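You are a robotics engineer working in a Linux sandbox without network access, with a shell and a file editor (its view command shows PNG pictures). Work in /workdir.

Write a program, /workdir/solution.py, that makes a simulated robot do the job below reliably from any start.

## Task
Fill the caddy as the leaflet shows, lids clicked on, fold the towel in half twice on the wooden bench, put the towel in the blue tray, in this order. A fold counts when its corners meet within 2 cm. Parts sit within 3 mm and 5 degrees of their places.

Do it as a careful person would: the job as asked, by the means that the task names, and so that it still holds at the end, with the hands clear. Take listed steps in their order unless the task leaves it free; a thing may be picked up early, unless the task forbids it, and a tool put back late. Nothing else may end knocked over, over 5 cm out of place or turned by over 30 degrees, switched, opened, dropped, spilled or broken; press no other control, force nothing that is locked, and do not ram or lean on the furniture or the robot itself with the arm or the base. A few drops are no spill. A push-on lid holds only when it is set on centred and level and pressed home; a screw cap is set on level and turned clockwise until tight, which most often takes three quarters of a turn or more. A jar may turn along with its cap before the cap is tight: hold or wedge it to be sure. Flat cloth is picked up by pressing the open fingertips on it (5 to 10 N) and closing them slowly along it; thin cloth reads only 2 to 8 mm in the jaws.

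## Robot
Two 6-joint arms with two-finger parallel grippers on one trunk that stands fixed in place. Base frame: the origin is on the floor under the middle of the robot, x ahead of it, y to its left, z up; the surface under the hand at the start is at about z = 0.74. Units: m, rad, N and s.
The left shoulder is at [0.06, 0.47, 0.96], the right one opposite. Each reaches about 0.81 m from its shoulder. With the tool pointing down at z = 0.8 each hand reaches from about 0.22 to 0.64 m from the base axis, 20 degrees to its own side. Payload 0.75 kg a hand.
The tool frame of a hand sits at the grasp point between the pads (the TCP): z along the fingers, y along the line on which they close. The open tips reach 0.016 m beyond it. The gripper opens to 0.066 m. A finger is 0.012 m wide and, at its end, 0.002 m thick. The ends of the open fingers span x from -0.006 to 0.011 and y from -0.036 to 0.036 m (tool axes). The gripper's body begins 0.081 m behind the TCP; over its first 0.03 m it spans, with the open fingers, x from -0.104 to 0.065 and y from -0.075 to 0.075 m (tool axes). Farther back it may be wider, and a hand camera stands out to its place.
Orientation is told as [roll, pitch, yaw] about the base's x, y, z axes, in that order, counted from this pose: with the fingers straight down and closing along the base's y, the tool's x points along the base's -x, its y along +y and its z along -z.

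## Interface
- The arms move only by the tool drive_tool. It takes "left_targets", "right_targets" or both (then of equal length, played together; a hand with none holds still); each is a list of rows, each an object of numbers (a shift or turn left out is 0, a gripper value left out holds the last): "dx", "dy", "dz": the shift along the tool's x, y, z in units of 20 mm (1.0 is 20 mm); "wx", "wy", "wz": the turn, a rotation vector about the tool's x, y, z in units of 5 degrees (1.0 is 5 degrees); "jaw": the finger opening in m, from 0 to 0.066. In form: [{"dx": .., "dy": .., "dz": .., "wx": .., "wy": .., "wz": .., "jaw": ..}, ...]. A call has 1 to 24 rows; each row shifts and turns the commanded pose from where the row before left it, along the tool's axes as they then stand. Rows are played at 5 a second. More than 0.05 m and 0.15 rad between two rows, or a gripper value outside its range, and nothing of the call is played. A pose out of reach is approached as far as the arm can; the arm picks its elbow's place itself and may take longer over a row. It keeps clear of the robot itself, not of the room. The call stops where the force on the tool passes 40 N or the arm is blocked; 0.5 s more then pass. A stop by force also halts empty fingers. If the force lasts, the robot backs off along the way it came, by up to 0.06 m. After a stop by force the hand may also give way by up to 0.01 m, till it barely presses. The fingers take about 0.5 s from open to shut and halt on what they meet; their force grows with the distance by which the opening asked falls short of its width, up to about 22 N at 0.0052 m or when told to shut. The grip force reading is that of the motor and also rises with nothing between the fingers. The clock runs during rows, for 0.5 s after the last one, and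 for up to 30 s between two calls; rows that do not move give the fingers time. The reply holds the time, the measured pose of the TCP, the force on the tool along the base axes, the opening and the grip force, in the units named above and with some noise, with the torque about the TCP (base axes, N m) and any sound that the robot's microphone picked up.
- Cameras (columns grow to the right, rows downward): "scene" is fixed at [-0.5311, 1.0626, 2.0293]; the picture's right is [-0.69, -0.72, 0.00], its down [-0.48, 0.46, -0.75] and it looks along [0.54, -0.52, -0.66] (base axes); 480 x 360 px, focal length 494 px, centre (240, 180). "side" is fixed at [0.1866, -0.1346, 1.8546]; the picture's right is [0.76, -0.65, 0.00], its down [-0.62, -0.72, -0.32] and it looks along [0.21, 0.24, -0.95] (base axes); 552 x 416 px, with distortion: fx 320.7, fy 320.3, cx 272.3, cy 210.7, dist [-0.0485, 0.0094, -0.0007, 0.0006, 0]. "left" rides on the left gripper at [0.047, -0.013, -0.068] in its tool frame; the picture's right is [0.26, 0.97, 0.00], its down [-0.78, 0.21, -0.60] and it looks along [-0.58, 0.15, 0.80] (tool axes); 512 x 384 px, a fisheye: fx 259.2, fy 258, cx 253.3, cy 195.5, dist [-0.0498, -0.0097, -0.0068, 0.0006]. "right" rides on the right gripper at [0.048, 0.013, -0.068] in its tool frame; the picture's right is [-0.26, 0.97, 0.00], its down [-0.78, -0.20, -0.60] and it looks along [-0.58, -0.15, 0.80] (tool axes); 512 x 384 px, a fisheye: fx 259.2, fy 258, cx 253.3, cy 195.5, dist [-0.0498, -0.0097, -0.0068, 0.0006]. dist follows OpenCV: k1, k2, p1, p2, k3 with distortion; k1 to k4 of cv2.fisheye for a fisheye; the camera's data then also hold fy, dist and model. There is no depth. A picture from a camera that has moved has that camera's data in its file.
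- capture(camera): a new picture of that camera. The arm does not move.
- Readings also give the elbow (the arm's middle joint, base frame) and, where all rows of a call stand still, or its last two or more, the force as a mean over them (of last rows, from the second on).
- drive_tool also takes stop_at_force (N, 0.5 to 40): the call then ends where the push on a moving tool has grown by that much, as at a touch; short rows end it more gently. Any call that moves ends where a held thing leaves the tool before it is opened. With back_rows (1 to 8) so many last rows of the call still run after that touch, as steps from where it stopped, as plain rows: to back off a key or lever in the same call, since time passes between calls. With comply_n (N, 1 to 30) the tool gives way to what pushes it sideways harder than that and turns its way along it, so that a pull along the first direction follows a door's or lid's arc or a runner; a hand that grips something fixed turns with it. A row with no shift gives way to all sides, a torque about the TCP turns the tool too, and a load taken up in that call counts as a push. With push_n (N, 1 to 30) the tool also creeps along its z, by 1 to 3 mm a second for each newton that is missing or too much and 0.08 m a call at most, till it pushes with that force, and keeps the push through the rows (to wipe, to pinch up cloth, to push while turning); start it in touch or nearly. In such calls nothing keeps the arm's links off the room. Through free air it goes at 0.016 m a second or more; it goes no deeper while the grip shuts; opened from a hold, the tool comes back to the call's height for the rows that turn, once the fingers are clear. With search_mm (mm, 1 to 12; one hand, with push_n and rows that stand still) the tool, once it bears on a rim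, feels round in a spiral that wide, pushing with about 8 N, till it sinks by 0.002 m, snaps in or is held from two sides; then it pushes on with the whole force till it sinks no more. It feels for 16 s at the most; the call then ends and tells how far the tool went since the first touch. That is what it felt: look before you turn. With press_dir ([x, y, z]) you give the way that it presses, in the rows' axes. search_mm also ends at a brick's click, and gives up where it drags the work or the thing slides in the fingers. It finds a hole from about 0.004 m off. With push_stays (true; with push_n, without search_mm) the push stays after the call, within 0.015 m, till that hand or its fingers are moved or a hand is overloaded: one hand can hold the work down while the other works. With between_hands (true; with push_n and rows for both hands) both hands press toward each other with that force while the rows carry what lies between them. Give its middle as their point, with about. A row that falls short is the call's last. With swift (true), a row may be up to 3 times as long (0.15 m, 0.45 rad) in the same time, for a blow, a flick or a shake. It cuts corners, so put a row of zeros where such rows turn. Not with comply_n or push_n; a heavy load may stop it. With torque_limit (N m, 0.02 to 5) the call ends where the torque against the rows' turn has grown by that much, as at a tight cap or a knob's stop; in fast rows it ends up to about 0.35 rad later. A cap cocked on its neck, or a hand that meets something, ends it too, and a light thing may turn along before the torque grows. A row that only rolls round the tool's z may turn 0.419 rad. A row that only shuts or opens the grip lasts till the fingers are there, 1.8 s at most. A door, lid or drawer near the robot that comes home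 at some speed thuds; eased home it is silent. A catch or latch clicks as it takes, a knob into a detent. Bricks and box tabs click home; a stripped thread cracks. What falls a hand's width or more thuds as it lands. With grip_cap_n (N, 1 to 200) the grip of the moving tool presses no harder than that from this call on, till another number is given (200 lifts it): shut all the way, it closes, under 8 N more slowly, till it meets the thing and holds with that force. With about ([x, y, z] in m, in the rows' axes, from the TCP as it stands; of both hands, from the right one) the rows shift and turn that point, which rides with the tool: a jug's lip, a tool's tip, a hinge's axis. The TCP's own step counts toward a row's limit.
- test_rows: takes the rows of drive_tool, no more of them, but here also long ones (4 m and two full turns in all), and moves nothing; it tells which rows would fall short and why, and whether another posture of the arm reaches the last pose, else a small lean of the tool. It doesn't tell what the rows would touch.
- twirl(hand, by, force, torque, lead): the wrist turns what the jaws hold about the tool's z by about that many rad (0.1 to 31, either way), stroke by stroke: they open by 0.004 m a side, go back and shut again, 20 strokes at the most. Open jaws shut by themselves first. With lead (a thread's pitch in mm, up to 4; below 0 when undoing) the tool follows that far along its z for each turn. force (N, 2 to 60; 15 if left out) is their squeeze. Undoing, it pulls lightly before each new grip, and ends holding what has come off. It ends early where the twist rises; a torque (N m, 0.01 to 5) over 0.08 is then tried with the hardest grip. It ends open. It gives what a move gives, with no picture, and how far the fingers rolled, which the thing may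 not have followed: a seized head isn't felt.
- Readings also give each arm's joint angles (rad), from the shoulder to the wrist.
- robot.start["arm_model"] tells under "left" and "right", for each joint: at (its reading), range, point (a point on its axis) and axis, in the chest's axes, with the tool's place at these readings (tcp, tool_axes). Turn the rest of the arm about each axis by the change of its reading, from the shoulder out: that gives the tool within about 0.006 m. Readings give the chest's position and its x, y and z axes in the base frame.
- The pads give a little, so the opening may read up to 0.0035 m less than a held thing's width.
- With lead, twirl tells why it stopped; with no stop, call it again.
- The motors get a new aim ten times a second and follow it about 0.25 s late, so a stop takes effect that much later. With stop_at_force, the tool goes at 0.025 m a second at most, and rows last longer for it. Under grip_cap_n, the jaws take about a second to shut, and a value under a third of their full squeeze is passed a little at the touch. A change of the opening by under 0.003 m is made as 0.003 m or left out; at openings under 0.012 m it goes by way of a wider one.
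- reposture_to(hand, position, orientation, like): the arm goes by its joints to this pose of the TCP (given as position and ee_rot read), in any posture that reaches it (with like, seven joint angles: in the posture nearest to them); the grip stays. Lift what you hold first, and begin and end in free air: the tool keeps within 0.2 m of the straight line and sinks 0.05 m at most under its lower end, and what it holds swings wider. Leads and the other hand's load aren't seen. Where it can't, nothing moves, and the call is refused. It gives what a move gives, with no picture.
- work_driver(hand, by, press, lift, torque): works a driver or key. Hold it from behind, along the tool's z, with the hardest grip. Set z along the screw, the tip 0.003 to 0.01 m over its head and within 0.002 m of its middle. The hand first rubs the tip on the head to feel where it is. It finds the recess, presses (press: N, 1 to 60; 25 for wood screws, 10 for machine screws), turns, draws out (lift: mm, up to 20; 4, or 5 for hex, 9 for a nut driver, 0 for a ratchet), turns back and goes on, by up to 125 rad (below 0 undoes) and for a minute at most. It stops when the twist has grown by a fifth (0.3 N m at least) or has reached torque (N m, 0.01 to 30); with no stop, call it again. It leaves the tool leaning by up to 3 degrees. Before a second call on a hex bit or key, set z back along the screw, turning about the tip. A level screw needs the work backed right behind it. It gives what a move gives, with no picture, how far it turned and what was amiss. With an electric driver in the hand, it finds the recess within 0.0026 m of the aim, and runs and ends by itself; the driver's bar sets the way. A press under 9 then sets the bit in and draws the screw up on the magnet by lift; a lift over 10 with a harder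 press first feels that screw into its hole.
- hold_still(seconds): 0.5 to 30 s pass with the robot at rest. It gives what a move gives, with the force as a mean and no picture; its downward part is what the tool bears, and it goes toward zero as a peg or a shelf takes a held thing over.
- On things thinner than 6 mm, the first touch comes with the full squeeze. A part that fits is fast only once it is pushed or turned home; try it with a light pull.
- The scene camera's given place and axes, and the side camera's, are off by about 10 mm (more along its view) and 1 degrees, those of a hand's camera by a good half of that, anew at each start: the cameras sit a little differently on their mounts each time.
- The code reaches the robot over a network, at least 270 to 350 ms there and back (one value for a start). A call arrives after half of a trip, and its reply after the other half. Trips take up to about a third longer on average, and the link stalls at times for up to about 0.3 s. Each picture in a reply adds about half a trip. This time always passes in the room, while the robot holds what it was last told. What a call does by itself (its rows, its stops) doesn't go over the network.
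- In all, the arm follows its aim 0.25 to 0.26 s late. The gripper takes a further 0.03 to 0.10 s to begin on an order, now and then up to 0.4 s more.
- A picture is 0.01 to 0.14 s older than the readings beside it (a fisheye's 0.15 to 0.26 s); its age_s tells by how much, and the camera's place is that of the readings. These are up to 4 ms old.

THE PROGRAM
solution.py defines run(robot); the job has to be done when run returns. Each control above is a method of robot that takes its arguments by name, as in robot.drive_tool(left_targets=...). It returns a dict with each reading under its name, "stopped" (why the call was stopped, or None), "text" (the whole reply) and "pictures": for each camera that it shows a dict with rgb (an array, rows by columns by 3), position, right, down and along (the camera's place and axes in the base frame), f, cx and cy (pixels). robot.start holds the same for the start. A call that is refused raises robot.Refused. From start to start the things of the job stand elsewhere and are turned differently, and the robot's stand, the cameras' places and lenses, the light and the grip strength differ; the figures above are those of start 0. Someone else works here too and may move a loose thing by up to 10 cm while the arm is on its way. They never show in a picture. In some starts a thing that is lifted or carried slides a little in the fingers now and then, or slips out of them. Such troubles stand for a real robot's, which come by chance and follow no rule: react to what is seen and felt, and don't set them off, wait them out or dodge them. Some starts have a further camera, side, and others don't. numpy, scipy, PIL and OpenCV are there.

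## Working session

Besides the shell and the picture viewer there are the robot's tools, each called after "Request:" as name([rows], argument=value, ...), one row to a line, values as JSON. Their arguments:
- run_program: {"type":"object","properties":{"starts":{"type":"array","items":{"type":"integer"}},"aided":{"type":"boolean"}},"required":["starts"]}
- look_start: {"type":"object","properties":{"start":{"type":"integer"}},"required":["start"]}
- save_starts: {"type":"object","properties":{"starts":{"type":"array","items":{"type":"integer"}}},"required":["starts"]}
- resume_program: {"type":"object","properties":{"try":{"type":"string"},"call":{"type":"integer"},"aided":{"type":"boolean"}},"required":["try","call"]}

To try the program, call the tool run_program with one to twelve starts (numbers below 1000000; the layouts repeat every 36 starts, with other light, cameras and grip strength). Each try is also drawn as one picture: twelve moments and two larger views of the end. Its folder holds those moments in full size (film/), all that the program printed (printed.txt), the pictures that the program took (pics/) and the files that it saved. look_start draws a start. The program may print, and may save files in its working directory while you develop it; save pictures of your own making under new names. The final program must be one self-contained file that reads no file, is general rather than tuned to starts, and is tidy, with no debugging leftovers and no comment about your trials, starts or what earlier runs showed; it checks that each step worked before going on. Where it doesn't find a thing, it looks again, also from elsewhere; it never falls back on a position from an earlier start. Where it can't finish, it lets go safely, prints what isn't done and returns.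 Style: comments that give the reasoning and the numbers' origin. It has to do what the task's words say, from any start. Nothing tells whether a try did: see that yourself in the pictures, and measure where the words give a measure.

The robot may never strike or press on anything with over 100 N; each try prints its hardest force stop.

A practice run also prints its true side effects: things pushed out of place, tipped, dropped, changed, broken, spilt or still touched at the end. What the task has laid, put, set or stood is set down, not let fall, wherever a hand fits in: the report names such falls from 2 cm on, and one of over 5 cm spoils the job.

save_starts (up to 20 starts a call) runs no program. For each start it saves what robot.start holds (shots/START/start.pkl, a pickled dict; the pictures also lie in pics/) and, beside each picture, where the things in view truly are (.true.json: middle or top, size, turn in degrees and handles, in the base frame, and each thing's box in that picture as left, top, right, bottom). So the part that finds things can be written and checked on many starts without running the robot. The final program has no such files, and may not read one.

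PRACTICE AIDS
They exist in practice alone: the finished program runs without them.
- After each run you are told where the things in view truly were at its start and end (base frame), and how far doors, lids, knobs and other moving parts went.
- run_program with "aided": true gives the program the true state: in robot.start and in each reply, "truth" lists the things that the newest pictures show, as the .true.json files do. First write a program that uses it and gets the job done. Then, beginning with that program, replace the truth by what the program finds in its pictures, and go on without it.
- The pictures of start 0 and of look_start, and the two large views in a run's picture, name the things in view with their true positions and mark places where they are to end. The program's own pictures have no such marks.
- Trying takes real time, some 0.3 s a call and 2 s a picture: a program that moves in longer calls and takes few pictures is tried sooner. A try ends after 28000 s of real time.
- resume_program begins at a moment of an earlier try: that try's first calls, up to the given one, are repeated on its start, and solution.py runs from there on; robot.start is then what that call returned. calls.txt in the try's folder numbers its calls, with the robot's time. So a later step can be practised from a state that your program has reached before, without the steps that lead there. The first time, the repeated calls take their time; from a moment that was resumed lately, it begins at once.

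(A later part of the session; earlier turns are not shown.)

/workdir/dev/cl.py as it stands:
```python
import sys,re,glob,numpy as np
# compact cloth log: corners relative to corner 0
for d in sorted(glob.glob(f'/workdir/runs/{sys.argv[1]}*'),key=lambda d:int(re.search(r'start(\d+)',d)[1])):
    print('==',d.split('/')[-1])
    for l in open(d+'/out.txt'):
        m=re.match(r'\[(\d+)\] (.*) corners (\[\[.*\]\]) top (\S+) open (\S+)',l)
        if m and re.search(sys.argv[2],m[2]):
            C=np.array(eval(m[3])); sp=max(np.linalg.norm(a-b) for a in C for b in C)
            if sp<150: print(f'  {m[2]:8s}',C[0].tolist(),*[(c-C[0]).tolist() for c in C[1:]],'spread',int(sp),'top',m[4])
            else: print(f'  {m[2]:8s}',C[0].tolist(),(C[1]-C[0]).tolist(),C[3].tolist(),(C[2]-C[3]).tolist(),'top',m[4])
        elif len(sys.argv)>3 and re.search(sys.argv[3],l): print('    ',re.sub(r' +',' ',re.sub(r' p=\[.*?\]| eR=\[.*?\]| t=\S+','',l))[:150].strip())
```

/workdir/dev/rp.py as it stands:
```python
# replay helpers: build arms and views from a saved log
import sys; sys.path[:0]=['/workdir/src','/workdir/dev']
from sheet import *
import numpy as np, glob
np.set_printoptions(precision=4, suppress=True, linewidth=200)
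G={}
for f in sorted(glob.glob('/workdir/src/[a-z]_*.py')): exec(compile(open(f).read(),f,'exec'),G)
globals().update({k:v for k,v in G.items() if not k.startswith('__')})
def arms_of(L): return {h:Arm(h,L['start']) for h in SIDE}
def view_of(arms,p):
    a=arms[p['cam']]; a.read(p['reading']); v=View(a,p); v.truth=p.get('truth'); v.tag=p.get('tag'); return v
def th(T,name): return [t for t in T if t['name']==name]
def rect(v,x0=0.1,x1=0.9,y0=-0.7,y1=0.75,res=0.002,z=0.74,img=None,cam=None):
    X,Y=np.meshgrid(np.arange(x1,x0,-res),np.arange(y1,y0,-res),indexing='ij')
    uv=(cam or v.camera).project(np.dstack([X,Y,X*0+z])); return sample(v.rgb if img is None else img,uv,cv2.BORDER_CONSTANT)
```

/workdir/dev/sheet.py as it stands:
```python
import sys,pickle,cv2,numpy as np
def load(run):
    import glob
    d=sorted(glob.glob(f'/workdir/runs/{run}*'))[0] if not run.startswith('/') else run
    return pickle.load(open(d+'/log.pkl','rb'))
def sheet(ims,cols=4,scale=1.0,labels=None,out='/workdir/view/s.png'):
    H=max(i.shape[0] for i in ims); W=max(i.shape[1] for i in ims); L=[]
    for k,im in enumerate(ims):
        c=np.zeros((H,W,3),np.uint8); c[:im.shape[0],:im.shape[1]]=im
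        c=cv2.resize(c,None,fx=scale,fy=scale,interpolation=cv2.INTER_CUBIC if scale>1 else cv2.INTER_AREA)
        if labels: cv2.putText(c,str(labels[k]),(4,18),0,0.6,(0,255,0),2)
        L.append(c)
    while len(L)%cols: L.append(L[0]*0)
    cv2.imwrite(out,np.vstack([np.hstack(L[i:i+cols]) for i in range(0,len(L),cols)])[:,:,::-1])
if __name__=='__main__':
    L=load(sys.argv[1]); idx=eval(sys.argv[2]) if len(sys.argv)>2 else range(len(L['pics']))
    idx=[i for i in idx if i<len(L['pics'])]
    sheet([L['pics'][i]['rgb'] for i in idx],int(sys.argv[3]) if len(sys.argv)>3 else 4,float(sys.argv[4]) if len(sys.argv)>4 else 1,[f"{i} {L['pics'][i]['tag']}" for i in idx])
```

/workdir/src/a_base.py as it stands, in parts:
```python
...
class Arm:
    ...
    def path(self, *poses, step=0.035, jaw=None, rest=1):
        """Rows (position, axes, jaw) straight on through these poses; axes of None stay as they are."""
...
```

Request:
run_program(starts=[11,12,13,14,51,52,54,60,93,100,101,106], aided=true)

```text
start 11: the program crashed; ended at 61 s after 35 calls; force stops 0; side effects: none; picture: runs/020_start11/film.png
truly, at the start (base frame, m): topping caddy middle [0.332, 0.395, 0.755], turned -107.0 degrees; syrup bottle middle [0.571, 0.603, 0.799], turned 38.0 degrees; oil bottle middle [0.457, 0.571, 0.799], turned 133.0 degrees; sugar shaker middle [0.752, 0.38, 0.772], turned -169.0 degrees; cocoa shaker middle [0.62, 0.339, 0.772], turned 77.0 degrees; bottle lid middle [0.458, 0.346, 0.757], turned 145.0 degrees; bottle lid middle [0.357, 0.581, 0.757], turned 43.0 degrees; shaker lid middle [0.52, 0.402, 0.747], turned -9.0 degrees; shaker lid middle [0.547, 0.507, 0.747], turned -1.0 degrees; towel middle [0.422, 0.062, 0.741],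 its own corners [[0.271, -0.181, 0.741], [0.588, -0.165, 0.741], [0.567, 0.296, 0.741], [0.251, 0.281, 0.743]], 100% lying open; wooden bench top [0.56, 0.05, 0.74], turned -90.0 degrees; blue tray top [0.415, -0.315, 0.745], turned -90.0 degrees; blue tray middle [0.415, -0.315, 0.755], turned -90.0 degrees
truly, at the end (base frame, m): topping caddy middle [0.332, 0.395, 0.755], turned -107.0 degrees; syrup bottle middle [0.571, 0.603, 0.799], turned 38.0 degrees; oil bottle middle [0.457, 0.571, 0.799], turned 133.0 degrees; sugar shaker middle [0.752, 0.38, 0.772], turned -169.0 degrees; cocoa shaker middle [0.62, 0.339, 0.772], turned 77.0 degrees; bottle lid middle [0.458, 0.346, 0.757], turned 145.0 degrees; bottle lid middle [0.357, 0.581, 0.757], turned 43.0 degrees; shaker lid middle [0.52, 0.402, 0.747], turned -9.0 degrees; shaker lid middle [0.547, 0.507, 0.747], turned -1.0 degrees; towel middle [0.379, 0.07, 0.742], its own corners [[0.461, -0.164, 0.742], [0.436, -0.166, 0.742], [0.454, 0.291, 0.743], [0.455, 0.297, 0.741]], 53% lying open; wooden bench top [0.56, 0.05, 0.74], turned -90.0 degrees; blue tray top [0.415, -0.315, 0.745], turned -90.0 degrees; blue tray middle [0.415, -0.315, 0.755], turned -90.0 degrees
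Traceback (most recent call last):
  File "solution.py", line 6, in run
    C=fold1(rig); C=fold2(rig,C,w2,sweep)
                    ~~~~~^^^^^^^^^^^^^^^^
  File "<string>", line 75, in fold2
TypeError: unsupported operand type(s) for -: 'float' and 'NoneType'

start 12: the program ran to its end; ended at 163 s after 85 calls; force stops 0; side effects: none; picture: runs/020_start12/film.png
truly, at the start (base frame, m): topping caddy middle [0.33, 0.365, 0.755], turned -96.0 degrees; syrup bottle middle [0.433, 0.57, 0.799], turned 118.0 degrees; oil bottle middle [0.586, 0.399, 0.799], turned -176.0 degrees; sugar shaker middle [0.578, 0.47, 0.772], turned 111.0 degrees; cocoa shaker middle [0.659, 0.399, 0.772], turned 175.0 degrees; bottle lid middle [0.553, 0.531, 0.757], turned 92.0 degrees; bottle lid middle [0.645, 0.511, 0.757], turned 141.0 degrees; shaker lid middle [0.475, 0.349, 0.747], turned 81.0 degrees; shaker lid middle [0.453, 0.484, 0.747], turned 155.0 degrees; towel middle [0.46, 0.046, 0.741], its own corners [[0.288, -0.183, 0.741], [0.605, -0.195, 0.741], [0.625, 0.266, 0.741], [0.309, 0.279, 0.743]], 100% lying open; wooden bench top [0.56, 0.05, 0.74], turned -90.0 degrees; blue tray top [0.415, -0.315, 0.745], turned -90.0 degrees; blue tray middle [0.415, -0.315, 0.755], turned -90.0 degrees; topping set leaflet middle [0.765, 0.039, 0.873], turned -100.0 degrees
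truly, at the end (base frame, m): topping caddy middle [0.33, 0.365, 0.755], turned -96.0 degrees; syrup bottle middle [0.433, 0.57, 0.799], turned 118.0 degrees; oil bottle middle [0.586, 0.399, 0.799], turned -176.0 degrees; sugar shaker middle [0.578, 0.47, 0.772], turned 111.0 degrees; cocoa shaker middle [0.659, 0.399, 0.772], turned 175.0 degrees; bottle lid middle [0.553, 0.531, 0.757], turned 92.0 degrees; bottle lid middle [0.645, 0.511, 0.757], turned 141.0 degrees; shaker lid middle [0.475, 0.349, 0.747], turned 81.0 degrees; shaker lid middle [0.453, 0.484, 0.747], turned 155.0 degrees; towel middle [0.382, -0.32, 0.754], its own corners [[0.45, -0.232, 0.761], [0.455, -0.212, 0.763], [0.452, -0.213, 0.755], [0.451, -0.212, 0.753]], 25% lying open; wooden bench top [0.56, 0.05, 0.74], turned -90.0 degrees; blue tray top [0.415, -0.315, 0.745], turned -90.0 degrees; blue tray middle [0.415, -0.315, 0.755], turned -90.0 degrees

start 13: the program ran to its end; ended at 142 s after 85 calls; force stops 0; side effects: none; picture: runs/020_start13/film.png
truly, at the start (base frame, m): topping caddy middle [0.33, 0.331, 0.755], turned -93.0 degrees; syrup bottle middle [0.556, 0.423, 0.799], turned 130.0 degrees; oil bottle middle [0.536, 0.333, 0.799], turned -5.0 degrees; sugar shaker middle [0.644, 0.312, 0.772], turned 138.0 degrees; cocoa shaker middle [0.443, 0.445, 0.772], turned 108.0 degrees; bottle lid middle [0.592, 0.504, 0.757], turned 90.0 degrees; bottle lid middle [0.525, 0.276, 0.757], turned -73.0 degrees; shaker lid middle [0.416, 0.518, 0.747], turned 128.0 degrees; shaker lid middle [0.75, 0.415, 0.747], turned -46.0 degrees; towel middle [0.452, 0.004, 0.741], its own corners [[0.286, -0.229, 0.741], [0.604, -0.233, 0.741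], [0.611, 0.229, 0.741], [0.294, 0.232, 0.743]], 100% lying open; wooden bench top [0.56, 0.0, 0.74], turned -90.0 degrees; blue tray top [0.415, -0.365, 0.745], turned -90.0 degrees; blue tray middle [0.415, -0.365, 0.755], turned -90.0 degrees; topping set leaflet middle [0.775, 0.047, 0.873], turned -90.0 degrees
truly, at the end (base frame, m): topping caddy middle [0.33, 0.331, 0.755], turned -93.0 degrees; syrup bottle middle [0.556, 0.423, 0.799], turned 130.0 degrees; oil bottle middle [0.536, 0.333, 0.799], turned -5.0 degrees; sugar shaker middle [0.644, 0.312, 0.772], turned 138.0 degrees; cocoa shaker middle [0.443, 0.445, 0.772], turned 108.0 degrees; bottle lid middle [0.592, 0.504, 0.757], turned 90.0 degrees; bottle lid middle [0.525, 0.276, 0.757], turned -73.0 degrees; shaker lid middle [0.416, 0.518, 0.747], turned 128.0 degrees; shaker lid middle [0.75, 0.415, 0.747], turned -46.0 degrees; towel middle [0.376, -0.36, 0.753], its own corners [[0.446, -0.275, 0.762], [0.447, -0.266, 0.781], [0.441, -0.263, 0.772], [0.437, -0.262, 0.768]], 25% lying open; wooden bench top [0.56, 0.0, 0.74], turned -90.0 degrees; blue tray top [0.415, -0.365, 0.745], turned -90.0 degrees; blue tray middle [0.415, -0.365, 0.755], turned -90.0 degrees

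start 14: the program ran to its end; ended at 157 s after 85 calls; force stops 0; side effects: none; picture: runs/020_start14/film.png
truly, at the start (base frame, m): topping caddy middle [0.382, 0.345, 0.755], turned -90.0 degrees; syrup bottle middle [0.469, 0.53, 0.799], turned 178.0 degrees; oil bottle middle [0.76, 0.368, 0.799], turned -123.0 degrees; sugar shaker middle [0.554, 0.474, 0.772], turned 30.0 degrees; cocoa shaker middle [0.592, 0.276, 0.772], turned 137.0 degrees; bottle lid middle [0.621, 0.542, 0.757], turned 48.0 degrees; bottle lid middle [0.678, 0.386, 0.757], turned -85.0 degrees; shaker lid middle [0.578, 0.36, 0.747], turned -102.0 degrees; shaker lid middle [0.503, 0.364, 0.747], turned 42.0 degrees; towel middle [0.519, -0.004, 0.741], its own corners [[0.362, -0.243, 0.741], [0.679, -0.235, 0.741], [0.67, 0.226, 0.741], [0.353, 0.218, 0.743]], 100% lying open; wooden bench top [0.61, 0.0, 0.74], turned -90.0 degrees; blue tray top [0.465, -0.365, 0.745], turned -90.0 degrees
truly, at the end (base frame, m): topping caddy middle [0.382, 0.345, 0.755], turned -90.0 degrees; syrup bottle middle [0.469, 0.53, 0.799], turned 178.0 degrees; oil bottle middle [0.76, 0.368, 0.799], turned -123.0 degrees; sugar shaker middle [0.554, 0.474, 0.772], turned 30.0 degrees; cocoa shaker middle [0.592, 0.276, 0.772], turned 137.0 degrees; bottle lid middle [0.621, 0.542, 0.757], turned 48.0 degrees; bottle lid middle [0.678, 0.386, 0.757], turned -85.0 degrees; shaker lid middle [0.578, 0.36, 0.747], turned -102.0 degrees; shaker lid middle [0.503, 0.364, 0.747], turned 42.0 degrees; towel middle [0.432, -0.371, 0.752], its own corners [[0.512, -0.278, 0.749], [0.486, -0.262, 0.767], [0.514, -0.266, 0.748], [0.513, -0.263, 0.746]], 25% lying open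; wooden bench top [0.61, 0.0, 0.74], turned -90.0 degrees; blue tray top [0.465, -0.365, 0.745], turned -90.0 degrees; blue tray middle [0.465, -0.365, 0.755], turned -90.0 degrees

start 51: the program ran to its end; ended at 146 s after 86 calls; force stops 0; side effects: none; picture: runs/020_start51/film.png
truly, at the start (base frame, m): topping caddy middle [0.325, 0.448, 0.755], turned -98.0 degrees; syrup bottle middle [0.672, 0.39, 0.799], turned -124.0 degrees; oil bottle middle [0.606, 0.315, 0.799], turned 103.0 degrees; sugar shaker middle [0.412, 0.591, 0.772], turned -36.0 degrees; cocoa shaker middle [0.658, 0.51, 0.772], turned -104.0 degrees; bottle lid middle [0.438, 0.326, 0.757], turned 146.0 degrees; bottle lid middle [0.448, 0.445, 0.757], turned -27.0 degrees; shaker lid middle [0.521, 0.328, 0.747], turned 93.0 degrees; shaker lid middle [0.573, 0.466, 0.747], turned 134.0 degrees; towel middle [0.452, 0.054, 0.741], its own corners [[0.286, -0.179, 0.741], [0.604, -0.183, 0.741], [0.611, 0.279, 0.741], [0.294, 0.282, 0.743]], 100% lying open; wooden bench top [0.56, 0.05, 0.74], turned -90.0 degrees; blue tray top [0.415, -0.315, 0.745], turned -90.0 degrees
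truly, at the end (base frame, m): topping caddy middle [0.325, 0.448, 0.755], turned -98.0 degrees; syrup bottle middle [0.672, 0.39, 0.799], turned -124.0 degrees; oil bottle middle [0.606, 0.315, 0.799], turned 103.0 degrees; sugar shaker middle [0.412, 0.591, 0.772], turned -36.0 degrees; cocoa shaker middle [0.658, 0.51, 0.772], turned -104.0 degrees; bottle lid middle [0.438, 0.326, 0.757], turned 146.0 degrees; bottle lid middle [0.448, 0.445, 0.757], turned -27.0 degrees; shaker lid middle [0.521, 0.328, 0.747], turned 93.0 degrees; shaker lid middle [0.573, 0.466, 0.747], turned 134.0 degrees; towel middle [0.375, -0.323, 0.754], its own corners [[0.457, -0.239, 0.751], [0.443, -0.212, 0.763], [0.446, -0.212, 0.752], [0.442, -0.212, 0.75]], 24% lying open; wooden bench top [0.56, 0.05, 0.74], turned -90.0 degrees; blue tray top [0.415, -0.315, 0.745], turned -90.0 degrees; blue tray middle [0.415, -0.315, 0.755], turned -90.0 degrees

start 52: the program ran to its end; ended at 155 s after 86 calls; force stops 0; side effects: none; picture: runs/020_start52/film.png
truly, at the start (base frame, m): topping caddy middle [0.395, 0.37, 0.755], turned -77.0 degrees; syrup bottle middle [0.595, 0.538, 0.799], turned 3.0 degrees; oil bottle middle [0.717, 0.369, 0.799], turned 130.0 degrees; sugar shaker middle [0.703, 0.517, 0.772], turned -125.0 degrees; cocoa shaker middle [0.546, 0.349, 0.772], turned 0.0 degrees; bottle lid middle [0.618, 0.34, 0.757], turned -84.0 degrees; bottle lid middle [0.348, 0.501, 0.757], turned 111.0 degrees; shaker lid middle [0.699, 0.28, 0.747], turned -5.0 degrees; shaker lid middle [0.636, 0.431, 0.747], turned 26.0 degrees; towel middle [0.483, 0.011, 0.741], its own corners [[0.318, -0.223, 0.741], [0.635, -0.225, 0.741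], [0.641, 0.236, 0.741], [0.324, 0.239, 0.743]], 100% lying open; wooden bench top [0.61, 0.0, 0.74], turned -90.0 degrees; blue tray top [0.465, -0.365, 0.745], turned -90.0 degrees
truly, at the end (base frame, m): topping caddy middle [0.395, 0.37, 0.755], turned -77.0 degrees; syrup bottle middle [0.595, 0.538, 0.799], turned 3.0 degrees; oil bottle middle [0.717, 0.369, 0.799], turned 130.0 degrees; sugar shaker middle [0.703, 0.517, 0.772], turned -125.0 degrees; cocoa shaker middle [0.546, 0.349, 0.772], turned 0.0 degrees; bottle lid middle [0.618, 0.34, 0.757], turned -84.0 degrees; bottle lid middle [0.348, 0.501, 0.757], turned 111.0 degrees; shaker lid middle [0.699, 0.28, 0.747], turned -5.0 degrees; shaker lid middle [0.636, 0.431, 0.747], turned 26.0 degrees; towel middle [0.434, -0.366, 0.752], its own corners [[0.51, -0.268, 0.76], [0.514, -0.262, 0.769], [0.501, -0.262, 0.763], [0.501, -0.262, 0.754]], 25% lying open; wooden bench top [0.61, 0.0, 0.74], turned -90.0 degrees; blue tray top [0.465, -0.365, 0.745], turned -90.0 degrees; blue tray middle [0.465, -0.365, 0.755], turned -90.0 degrees

start 54: the program crashed; ended at 66 s after 35 calls; force stops 0; side effects: none; picture: runs/020_start54/film.png
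truly, at the start (base frame, m): topping caddy middle [0.434, 0.334, 0.755], turned -86.0 degrees; syrup bottle middle [0.591, 0.48, 0.799], turned 63.0 degrees; oil bottle middle [0.637, 0.365, 0.799], turned -122.0 degrees; sugar shaker middle [0.791, 0.43, 0.772], turned -93.0 degrees; cocoa shaker middle [0.504, 0.49, 0.772], turned 132.0 degrees; bottle lid middle [0.651, 0.255, 0.757], turned 74.0 degrees; bottle lid middle [0.749, 0.311, 0.757], turned -79.0 degrees; shaker lid middle [0.563, 0.359, 0.747], turned -31.0 degrees; shaker lid middle [0.359, 0.503, 0.747], turned -33.0 degrees; towel middle [0.47, 0.021, 0.741], its own corners [[0.309, -0.215, 0.741], [0.626, -0.213, 0.741], [0.625, 0.249, 0.741], [0.308, 0.246, 0.743]], 100% lying open; wooden bench top [0.61, 0.0, 0.74], turned -90.0 degrees; blue tray top [0.465, -0.365, 0.745], turned -90.0 degrees; blue tray middle [0.465, -0.365, 0.755], turned -90.0 degrees
truly, at the end (base frame, m): topping caddy middle [0.434, 0.334, 0.755], turned -86.0 degrees; syrup bottle middle [0.591, 0.48, 0.799], turned 63.0 degrees; oil bottle middle [0.637, 0.365, 0.799], turned -122.0 degrees; sugar shaker middle [0.791, 0.43, 0.772], turned -93.0 degrees; cocoa shaker middle [0.504, 0.49, 0.772], turned 132.0 degrees; bottle lid middle [0.651, 0.255, 0.757], turned 74.0 degrees; bottle lid middle [0.749, 0.311, 0.757], turned -79.0 degrees; shaker lid middle [0.563, 0.359, 0.747], turned -31.0 degrees; shaker lid middle [0.359, 0.503, 0.747], turned -33.0 degrees; towel middle [0.47, 0.088, 0.749], its own corners [[0.322, -0.068, 0.741], [0.626, -0.104, 0.741], [0.499, 0.271, 0.741], [0.492, 0.232, 0.741]], 57% lying open; wooden bench top [0.61, 0.0, 0.74], turned -90.0 degrees; blue tray top [0.465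, -0.365, 0.745], turned -90.0 degrees; blue tray middle [0.465, -0.365, 0.755], turned -90.0 degrees
Traceback (most recent call last):
  File "solution.py", line 6, in run
    C=fold1(rig); C=fold2(rig,C,w2,sweep)
                    ~~~~~^^^^^^^^^^^^^^^^
  File "<string>", line 75, in fold2
TypeError: unsupported operand type(s) for -: 'NoneType' and 'NoneType'

start 60: the program ran to its end; ended at 154 s after 86 calls; force stops 0; side effects: none; picture: runs/020_start60/film.png
truly, at the start (base frame, m): topping caddy middle [0.322, 0.382, 0.755], turned -76.0 degrees; syrup bottle middle [0.412, 0.57, 0.799], turned -17.0 degrees; oil bottle middle [0.551, 0.331, 0.799], turned -62.0 degrees; sugar shaker middle [0.69, 0.475, 0.772], turned -8.0 degrees; cocoa shaker middle [0.598, 0.421, 0.772], turned 142.0 degrees; bottle lid middle [0.703, 0.409, 0.757], turned 116.0 degrees; bottle lid middle [0.53, 0.427, 0.757], turned 87.0 degrees; shaker lid middle [0.622, 0.587, 0.747], turned 4.0 degrees; shaker lid middle [0.678, 0.307, 0.747], turned 139.0 degrees; towel middle [0.452, 0.054, 0.741], its own corners [[0.286, -0.179, 0.741], [0.604, -0.183, 0.741], [0.611, 0.279, 0.741], [0.294, 0.282, 0.743]], 100% lying open; wooden bench top [0.56, 0.05, 0.74], turned -90.0 degrees; blue tray top [0.415, -0.315, 0.745], turned -90.0 degrees; blue tray middle [0.415, -0.315, 0.755], turned -90.0 degrees
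truly, at the end (base frame, m): topping caddy middle [0.322, 0.382, 0.755], turned -76.0 degrees; syrup bottle middle [0.412, 0.57, 0.799], turned -17.0 degrees; oil bottle middle [0.551, 0.331, 0.799], turned -62.0 degrees; sugar shaker middle [0.69, 0.475, 0.772], turned -8.0 degrees; cocoa shaker middle [0.598, 0.421, 0.772], turned 142.0 degrees; bottle lid middle [0.703, 0.409, 0.757], turned 116.0 degrees; bottle lid middle [0.53, 0.427, 0.757], turned 87.0 degrees; shaker lid middle [0.622, 0.587, 0.747], turned 4.0 degrees; shaker lid middle [0.678, 0.307, 0.747], turned 139.0 degrees; towel middle [0.381, -0.317, 0.752], its own corners [[0.454, -0.217, 0.763], [0.454, -0.212, 0.769], [0.453, -0.212, 0.757], [0.453, -0.213, 0.746]], 24% lying open; wooden bench top [0.56, 0.05, 0.74], turned -90.0 degrees; blue tray top [0.415, -0.315, 0.745], turned -90.0 degrees; blue tray middle [0.415, -0.315, 0.755], turned -90.0 degrees

start 93: the program ran to its end; ended at 141 s after 86 calls; force stops 0; side effects: none; picture: runs/020_start93/film.png
truly, at the start (base frame, m): topping caddy middle [0.328, 0.406, 0.755], turned -91.0 degrees; syrup bottle middle [0.544, 0.368, 0.799], turned -47.0 degrees; oil bottle middle [0.639, 0.46, 0.799], turned 159.0 degrees; sugar shaker middle [0.55, 0.467, 0.772], turned 106.0 degrees; cocoa shaker middle [0.402, 0.57, 0.772], turned 111.0 degrees; bottle lid middle [0.44, 0.466, 0.757], turned -128.0 degrees; bottle lid middle [0.281, 0.536, 0.757], turned -169.0 degrees; shaker lid middle [0.443, 0.333, 0.747], turned 66.0 degrees; shaker lid middle [0.735, 0.345, 0.747], turned 89.0 degrees; towel middle [0.452, 0.054, 0.741], its own corners [[0.286, -0.179, 0.741], [0.604, -0.183, 0.741],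 [0.611, 0.279, 0.741], [0.294, 0.282, 0.743]], 100% lying open; wooden bench top [0.56, 0.05, 0.74], turned -90.0 degrees; blue tray top [0.415, -0.315, 0.745], turned -90.0 degrees; blue tray middle [0.415, -0.315, 0.755], turned -90.0 degrees
truly, at the end (base frame, m): topping caddy middle [0.328, 0.406, 0.755], turned -91.0 degrees; syrup bottle middle [0.544, 0.368, 0.799], turned -47.0 degrees; oil bottle middle [0.639, 0.46, 0.799], turned 159.0 degrees; sugar shaker middle [0.55, 0.467, 0.772], turned 106.0 degrees; cocoa shaker middle [0.402, 0.57, 0.772], turned 111.0 degrees; bottle lid middle [0.44, 0.466, 0.757], turned -128.0 degrees; bottle lid middle [0.281, 0.536, 0.757], turned -169.0 degrees; shaker lid middle [0.443, 0.333, 0.747], turned 66.0 degrees; shaker lid middle [0.735, 0.345, 0.747], turned 89.0 degrees; towel middle [0.381, -0.317, 0.752], its own corners [[0.449, -0.222, 0.755], [0.449, -0.213, 0.769], [0.452, -0.212, 0.768], [0.452, -0.212, 0.763]], 24% lying open; wooden bench top [0.56, 0.05, 0.74], turned -90.0 degrees; blue tray top [0.415, -0.315, 0.745], turned -90.0 degrees; blue tray middle [0.415, -0.315, 0.755], turned -90.0 degrees

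start 100: the program crashed; ended at 63 s after 36 calls; force stops 0; side effects: none; picture: runs/020_start100/film.png
truly, at the start (base frame, m): topping caddy middle [0.358, 0.353, 0.755], turned -87.0 degrees; syrup bottle middle [0.467, 0.575, 0.799], turned 156.0 degrees; oil bottle middle [0.572, 0.386, 0.799], turned -76.0 degrees; sugar shaker middle [0.606, 0.456, 0.772], turned -174.0 degrees; cocoa shaker middle [0.64, 0.339, 0.772], turned -35.0 degrees; bottle lid middle [0.622, 0.272, 0.757], turned -58.0 degrees; bottle lid middle [0.477, 0.36, 0.757], turned -65.0 degrees; shaker lid middle [0.778, 0.401, 0.747], turned 96.0 degrees; shaker lid middle [0.518, 0.478, 0.747], turned 2.0 degrees; towel middle [0.463, 0.008, 0.741], its own corners [[0.314, -0.236, 0.741], [0.631, -0.217, 0.741], [0.606, 0.243, 0.741], [0.289, 0.224, 0.743]], 100% lying open; wooden bench top [0.61, 0.0, 0.74], turned -90.0 degrees; blue tray top [0.465, -0.365, 0.745], turned -90.0 degrees
truly, at the end (base frame, m): topping caddy middle [0.358, 0.353, 0.755], turned -87.0 degrees; syrup bottle middle [0.467, 0.575, 0.799], turned 156.0 degrees; oil bottle middle [0.572, 0.386, 0.799], turned -76.0 degrees; sugar shaker middle [0.606, 0.456, 0.772], turned -174.0 degrees; cocoa shaker middle [0.64, 0.339, 0.772], turned -35.0 degrees; bottle lid middle [0.622, 0.272, 0.757], turned -58.0 degrees; bottle lid middle [0.477, 0.36, 0.757], turned -65.0 degrees; shaker lid middle [0.778, 0.401, 0.747], turned 96.0 degrees; shaker lid middle [0.518, 0.478, 0.747], turned 2.0 degrees; towel middle [0.44, 0.007, 0.743], its own corners [[0.504, -0.234, 0.742], [0.51, -0.19, 0.742], [0.515, 0.232, 0.743], [0.518, 0.228, 0.741]], 51% lying open; wooden bench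 top [0.61, 0.0, 0.74], turned -90.0 degrees; blue tray top [0.465, -0.365, 0.745], turned -90.0 degrees; blue tray middle [0.465, -0.365, 0.755], turned -90.0 degrees
Traceback (most recent call last):
  File "solution.py", line 6, in run
    C=fold1(rig); C=fold2(rig,C,w2,sweep)
                    ~~~~~^^^^^^^^^^^^^^^^
  File "<string>", line 75, in fold2
TypeError: unsupported operand type(s) for -: 'float' and 'NoneType'

start 101: the program ran to its end; ended at 153 s after 86 calls; force stops 0; side effects: none; picture: runs/020_start101/film.png
truly, at the start (base frame, m): topping caddy middle [0.384, 0.378, 0.755], turned -91.0 degrees; syrup bottle middle [0.748, 0.291, 0.799], turned -55.0 degrees; oil bottle middle [0.543, 0.476, 0.799], turned 102.0 degrees; sugar shaker middle [0.536, 0.375, 0.772], turned 158.0 degrees; cocoa shaker middle [0.495, 0.287, 0.772], turned -67.0 degrees; bottle lid middle [0.601, 0.413, 0.757], turned 83.0 degrees; bottle lid middle [0.63, 0.324, 0.757], turned -117.0 degrees; shaker lid middle [0.429, 0.537, 0.747], turned 168.0 degrees; shaker lid middle [0.702, 0.366, 0.747], turned -146.0 degrees; towel middle [0.531, -0.008, 0.741], its own corners [[0.368, -0.243, 0.741], [0.685, -0.243, 0.741], [0.688, 0.218, 0.741], [0.371, 0.219, 0.743]], 100% lying open; wooden bench top [0.61, 0.0, 0.74], turned -90.0 degrees; blue tray top [0.465, -0.365, 0.745], turned -90.0 degrees
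truly, at the end (base frame, m): topping caddy middle [0.384, 0.378, 0.755], turned -91.0 degrees; syrup bottle middle [0.748, 0.291, 0.799], turned -55.0 degrees; oil bottle middle [0.543, 0.476, 0.799], turned 102.0 degrees; sugar shaker middle [0.536, 0.375, 0.772], turned 158.0 degrees; cocoa shaker middle [0.495, 0.287, 0.772], turned -67.0 degrees; bottle lid middle [0.601, 0.413, 0.757], turned 83.0 degrees; bottle lid middle [0.63, 0.324, 0.757], turned -117.0 degrees; shaker lid middle [0.429, 0.537, 0.747], turned 168.0 degrees; shaker lid middle [0.702, 0.366, 0.747], turned -146.0 degrees; towel middle [0.431, -0.355, 0.753], its own corners [[0.498, -0.267, 0.769], [0.497, -0.264, 0.79], [0.496, -0.262, 0.781], [0.498, -0.262, 0.772]], 24% lying open; wooden bench top [0.61, 0.0, 0.74], turned -90.0 degrees; blue tray top [0.465, -0.365, 0.745], turned -90.0 degrees; blue tray middle [0.465, -0.365, 0.755], turned -90.0 degrees

start 106: the program ran to its end; ended at 155 s after 87 calls; force stops 0; side effects: none; picture: runs/020_start106/film.png
truly, at the start (base frame, m): topping caddy middle [0.395, 0.346, 0.755], turned 76.0 degrees; syrup bottle middle [0.476, 0.505, 0.799], turned -70.0 degrees; oil bottle middle [0.537, 0.354, 0.799], turned -31.0 degrees; sugar shaker middle [0.375, 0.506, 0.772], turned -129.0 degrees; cocoa shaker middle [0.64, 0.266, 0.772], turned -133.0 degrees; bottle lid middle [0.552, 0.496, 0.757], turned -105.0 degrees; bottle lid middle [0.656, 0.453, 0.757], turned 50.0 degrees; shaker lid middle [0.557, 0.268, 0.747], turned -76.0 degrees; shaker lid middle [0.731, 0.332, 0.747], turned -95.0 degrees; towel middle [0.502, 0.004, 0.741], its own corners [[0.336, -0.229, 0.741], [0.654, -0.233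, 0.741], [0.661, 0.229, 0.741], [0.344, 0.232, 0.743]], 100% lying open; wooden bench top [0.61, 0.0, 0.74], turned -90.0 degrees; blue tray top [0.465, -0.365, 0.745], turned -90.0 degrees; blue tray middle [0.465, -0.365, 0.755], turned -90.0 degrees
truly, at the end (base frame, m): topping caddy middle [0.395, 0.346, 0.755], turned 76.0 degrees; syrup bottle middle [0.476, 0.505, 0.799], turned -70.0 degrees; oil bottle middle [0.537, 0.354, 0.799], turned -31.0 degrees; sugar shaker middle [0.375, 0.506, 0.772], turned -129.0 degrees; cocoa shaker middle [0.64, 0.266, 0.772], turned -133.0 degrees; bottle lid middle [0.552, 0.496, 0.757], turned -105.0 degrees; bottle lid middle [0.656, 0.453, 0.757], turned 50.0 degrees; shaker lid middle [0.557, 0.268, 0.747], turned -76.0 degrees; shaker lid middle [0.731, 0.332, 0.747], turned -95.0 degrees; towel middle [0.426, -0.365, 0.752], its own corners [[0.49, -0.269, 0.761], [0.49, -0.261, 0.778], [0.495, -0.262, 0.771], [0.495, -0.262, 0.765]], 25% lying open; wooden bench top [0.61, 0.0, 0.74], turned -90.0 degrees; blue tray top [0.465, -0.365, 0.745], turned -90.0 degrees; blue tray middle [0.465, -0.365, 0.755], turned -90.0 degrees
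```

```bash
cd /workdir; python dev/cl.py 020 'fold|tray|across' 'variant|FAILED|static R|NONE|STOP|short|(two|four) jaw' | cut -c1-110; python dev/cl.py 020_start54 '.' 'touch|shut'; python dev/cl.py 020_start11 '.' 'touch|shut';python dev/cl.py 020_start100 '.' 'touch|shut'
```

```text
== 020_start11
     variant 0.064 0 0.055 0.058
  fold 1   [461, -164, 742] [-25, -2, 0] [455, 297, 741] [-1, -6, 2] top 0.756
== 020_start12
     variant 0.064 0 0.055 0.058
  fold 1   [436, -191, 741] [11, 5, 0] [459, 266, 741] [1, 6, 1] top 0.757
     two jaw 0.0028
     static R [3. 4.]
  fold 2   [443, -9, 763] [1, -27, -3] [10, 61, -21] [9, 55, -22] spread 90 top 0.792
     four jaw 0.0035
  across   [451, -238, 762] [3, 26, 2] [1, 25, -6] [0, 26, -7] spread 26 top 0.819
  in tray  [450, -232, 761] [5, 20, 2] [2, 19, -6] [1, 20, -8] spread 21 top 0.796
== 020_start13
     variant 0.064 0 0.055 0.058
  fold 1   [447, -236, 741] [7, 2, 0] [458, 222, 741] [3, 4, 2] top 0.765
     two jaw 0.0029
     static R [1. 9.]
  fold 2   [464, -40, 756] [7, 49, -11] [1, 48, -13] [-3, 44, -15] spread 50 top 0.796
     four jaw 0.0032
  across   [446, -282, 762] [0, 19, 17] [-5, 19, 8] [-9, 20, 4] spread 25 top 0.816
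  in tray  [446, -275, 762] [1, 9, 19] [-5, 12, 10] [-9, 13, 6] spread 21 top 0.792
== 020_start14
     variant 0.064 0 0.055 0.058
  fold 1   [507, -240, 742] [-18, -3, 0] [503, 220, 741] [1, -3, 1] top 0.764
     two jaw 0.003
     static R [1. 7.]
  fold 2   [490, 0, 744] [-19, 21, 1] [9, 3, -2] [8, 8, -3] spread 33 top 0.783
     four jaw 0.0042
  across   [510, -281, 750] [-26, 19, 17] [3, 13, -1] [3, 18, -4] spread 36 top 0.824
  in tray  [512, -278, 749] [-26, 16, 18] [2, 12, -1] [1, 15, -3] spread 35 top 0.789
== 020_start51
     variant 0.064 1 0.04 0.068
  fold 1   [442, -191, 741] [7, 6, 1] [461, 271, 741] [3, 4, 1] top 0.757
     two jaw 0.0028
     static R [5. 6.]
  fold 2   [456, 28, 750] [4, 24, 7] [9, 18, -8] [6, 14, -9] spread 25 top 0.794
     four jaw 0.0029
  across   [457, -240, 751] [-14, 28, 14] [-11, 28, 2] [-15, 28, 0] spread 34 top 0.821
  in tray  [457, -239, 751] [-14, 27, 12] [-11, 27, 1] [-15, 27, -1] spread 32 top 0.796
== 020_start52
     variant 0.064 1 0.04 0.068
  fold 1   [483, -235, 742] [19, 10, -1] [496, 226, 741] [-1, 9, 1] top 0.767
     two jaw 0.0029
     static R [ 3. 11.]
  fold 2   [492, -2, 751] [20, 5, -7] [12, -4, -9] [12, -13, -10] spread 21 top 0.767
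     four jaw 0.0026
  across   [510, -269, 761] [4, 7, 10] [-9, 7, 3] [-9, 7, -6] spread 20 top 0.822
  in tray  [510, -268, 760] [4, 6, 9] [-9, 6, 3] [-9, 6, -6] spread 19 top 0.779
== 020_start54
     variant 0.064 1 0.04 0.068
  fold 1   [322, -68, 741] [304, -36, 0] [492, 232, 741] [7, 39, 0] top 0.788
== 020_start60
     variant 0.064 1 0.04 0.068
  fold 1   [404, -181, 741] [41, 3, 0] [455, 268, 741] [0, 9, 1] top 0.769
     two jaw 0.0035
     static R [ 4. -1.]
  fold 2   [436, -13, 754] [4, 15, 1] [7, 57, -12] [6, 48, -13] spread 58 top 0.799
     four jaw 0.0029
  across   [453, -220, 768] [1, 8, 1] [0, 8, -11] [0, 7, -22] spread 23 top 0.814
  in tray  [454, -217, 763] [0, 5, 6] [-1, 5, -6] [-1, 4, -17] spread 23 top 0.788
== 020_start93
     variant 0.055 1 0.04 0.058
  fold 1   [443, -186, 741] [10, 7, 0] [457, 276, 741] [0, 7, 1] top 0.76
     two jaw 0.0071
     static R [1. 5.]
  fold 2   [451, 49, 746] [6, 9, -1] [8, 7, -4] [7, 2, -5] spread 11 top 0.784
     four jaw 0.0037
  across   [449, -224, 757] [0, 10, 13] [3, 12, 12] [3, 12, 7] spread 17 top 0.814
  in tray  [449, -222, 755] [0, 9, 14] [3, 10, 13] [3, 10, 8] spread 16 top 0.776
== 020_start100
     variant 0.055 1 0.04 0.058
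     [21] STOPPED stopped in row 11 (right hand): the held thing left the tool; the commanded pose is now the 
  fold 1   [504, -234, 742] [6, 44, 0] [518, 228, 741] [-3, 4, 2] top 0.771
== 020_start101
     variant 0.055 1 0.04 0.058
  fold 1   [493, -242, 742] [10, 9, -1] [501, 216, 741] [0, 8, 1] top 0.757
     two jaw 0.0041
     static R [ 4. 12.]
  fold 2   [502, -15, 754] [9, 13, 6] [8, 12, -12] [8, 5, -13] spread 20 top 0.79
     four jaw 0.0023
  across   [498, -268, 769] [-1, 6, 22] [-2, 7, 13] [0, 7, 4] spread 22 top 0.802
  in tray  [498, -267, 769] [-1, 3, 21] [-2, 5, 12] [0, 5, 3] spread 21 top 0.79
== 020_start106
     variant 0.055 1 0.04 0.058
  fold 1   [486, -242, 741] [9, 7, 0] [501, 219, 741] [0, 7, 1] top 0.756
     two jaw 0.0076
     static R [3. 3.]
  fold 2   [492, -2, 746] [9, 9, -1] [10, 5, -4] [11, -1, -5] spread 12 top 0.787
     [70] STOPPED stopped in row 8 (right hand): the held thing left the tool; the commanded pose is now the m
     four jaw 0.0024
  across   [491, -269, 764] [0, 7, 17] [5, 7, 10] [5, 7, 4] spread 18 top 0.806
  in tray  [490, -269, 761] [0, 8, 17] [5, 7, 10] [5, 7, 4] spread 18 top 0.788
== 020_start54
  start    [309, -215, 741] [317, 2, 0] [308, 246, 743] [317, 3, -2] top 0.743
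     [19] touch l e=[ 0.6 -0.7 2.2] F=[-3.1 3.3 9.7] jaw=0.0421
     [19] touch r e=[-0.5 -0.5 1.3] F=[3.5 2. 9.1] jaw=0.0421
     [21] shut l e=[-0.3 -1.7 0. ] F=[ 4.5 -1.8 6.7] jaw=0.0019
     [21] shut r e=[-3.1 -1.6 0. ] F=[-1.7 -1.5 6.4] jaw=0.0
  ready    [320, -59, 741] [300, -67, 0] [572, 234, 770] [11, 35, 16] top 0.93
  laid     [322, -68, 741] [304, -36, 0] [492, 232, 741] [7, 39, 0] top 0.787
  fold 1   [322, -68, 741] [304, -36, 0] [492, 232, 741] [7, 39, 0] top 0.788
== 020_start11
  start    [271, -181, 741] [317, 16, 0] [251, 281, 743] [316, 15, -2] top 0.743
     [19] touch l e=[ 1.5 -0.4 3.4] F=[-5.9 3.7 12.1] jaw=0.042
     [19] touch r e=[0.1 0.7 5.9] F=[-5.3 -7.3 17. ] jaw=0.042
     [21] shut l e=[ 0.6 -0.5 0. ] F=[ 2.5 -3.2 5.4] jaw=0.0021
     [21] shut r e=[ 0.4 -0.6 0.5] F=[-1.4 -1.7 8.5] jaw=0.0021
  ready    [510, -165, 754] [4, 4, 28] [513, 290, 766] [25, -4, 4] top 0.925
  laid     [461, -164, 742] [-26, -3, 0] [455, 297, 741] [0, -6, 2] top 0.778
  fold 1   [461, -164, 742] [-25, -2, 0] [455, 297, 741] [-1, -6, 2] top 0.756
== 020_start100
  start    [314, -236, 741] [317, 19, 0] [289, 224, 743] [317, 19, -2] top 0.743
     [19] touch l e=[ 1.5 -1.2 2.3] F=[ 0.4 -0.2 7.9] jaw=0.0419
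     [19] touch r e=[-0.5 0.1 2.7] F=[-3.1 -2.8 11.7] jaw=0.0419
     [22] shut l e=[ 1.2 -2.8 -0.1] F=[ 1.4 -1.7 7.5] jaw=0.0021
     [22] shut r e=[1. 2.8 0.2] F=[-7.6 -3.7 15.2] jaw=0.0022
  ready    [580, -233, 779] [18, 48, 4] [566, 226, 769] [19, 2, 4] top 0.928
  laid     [502, -233, 742] [7, 43, 0] [518, 228, 741] [-2, 5, 2] top 0.77
  fold 1   [504, -234, 742] [6, 44, 0] [518, 228, 741] [-3, 4, 2] top 0.771
```

```bash
cd /workdir; python - <<'EOF'
import sys; sys.path[:0]=['dev']
from rp import *
ims=[];lab=[]
for s in (11,54,100):
    L=load(f'020_start{s}'); P=[p for p in L['pics'] if p['cam']=='right']
    for t in ('high','low','laid','strip'):
        p=[p for p in P if p['tag']==t][0]; ims.append(p['rgb']); lab.append(f'{s} {t}')
for s in (12,13,14,51,52,60,93,101):
    L=load(f'020_start{s}'); P=[p for p in L['pics'] if p['cam']=='right' and p['tag']=='in tray']
    ims.append(cv2.resize(P[0]['rgb'][:240,100:420],(512,384))); lab.append(f'{s}')
sheet(ims,4,0.7,lab)
EOF
```

```text
(no output)
```

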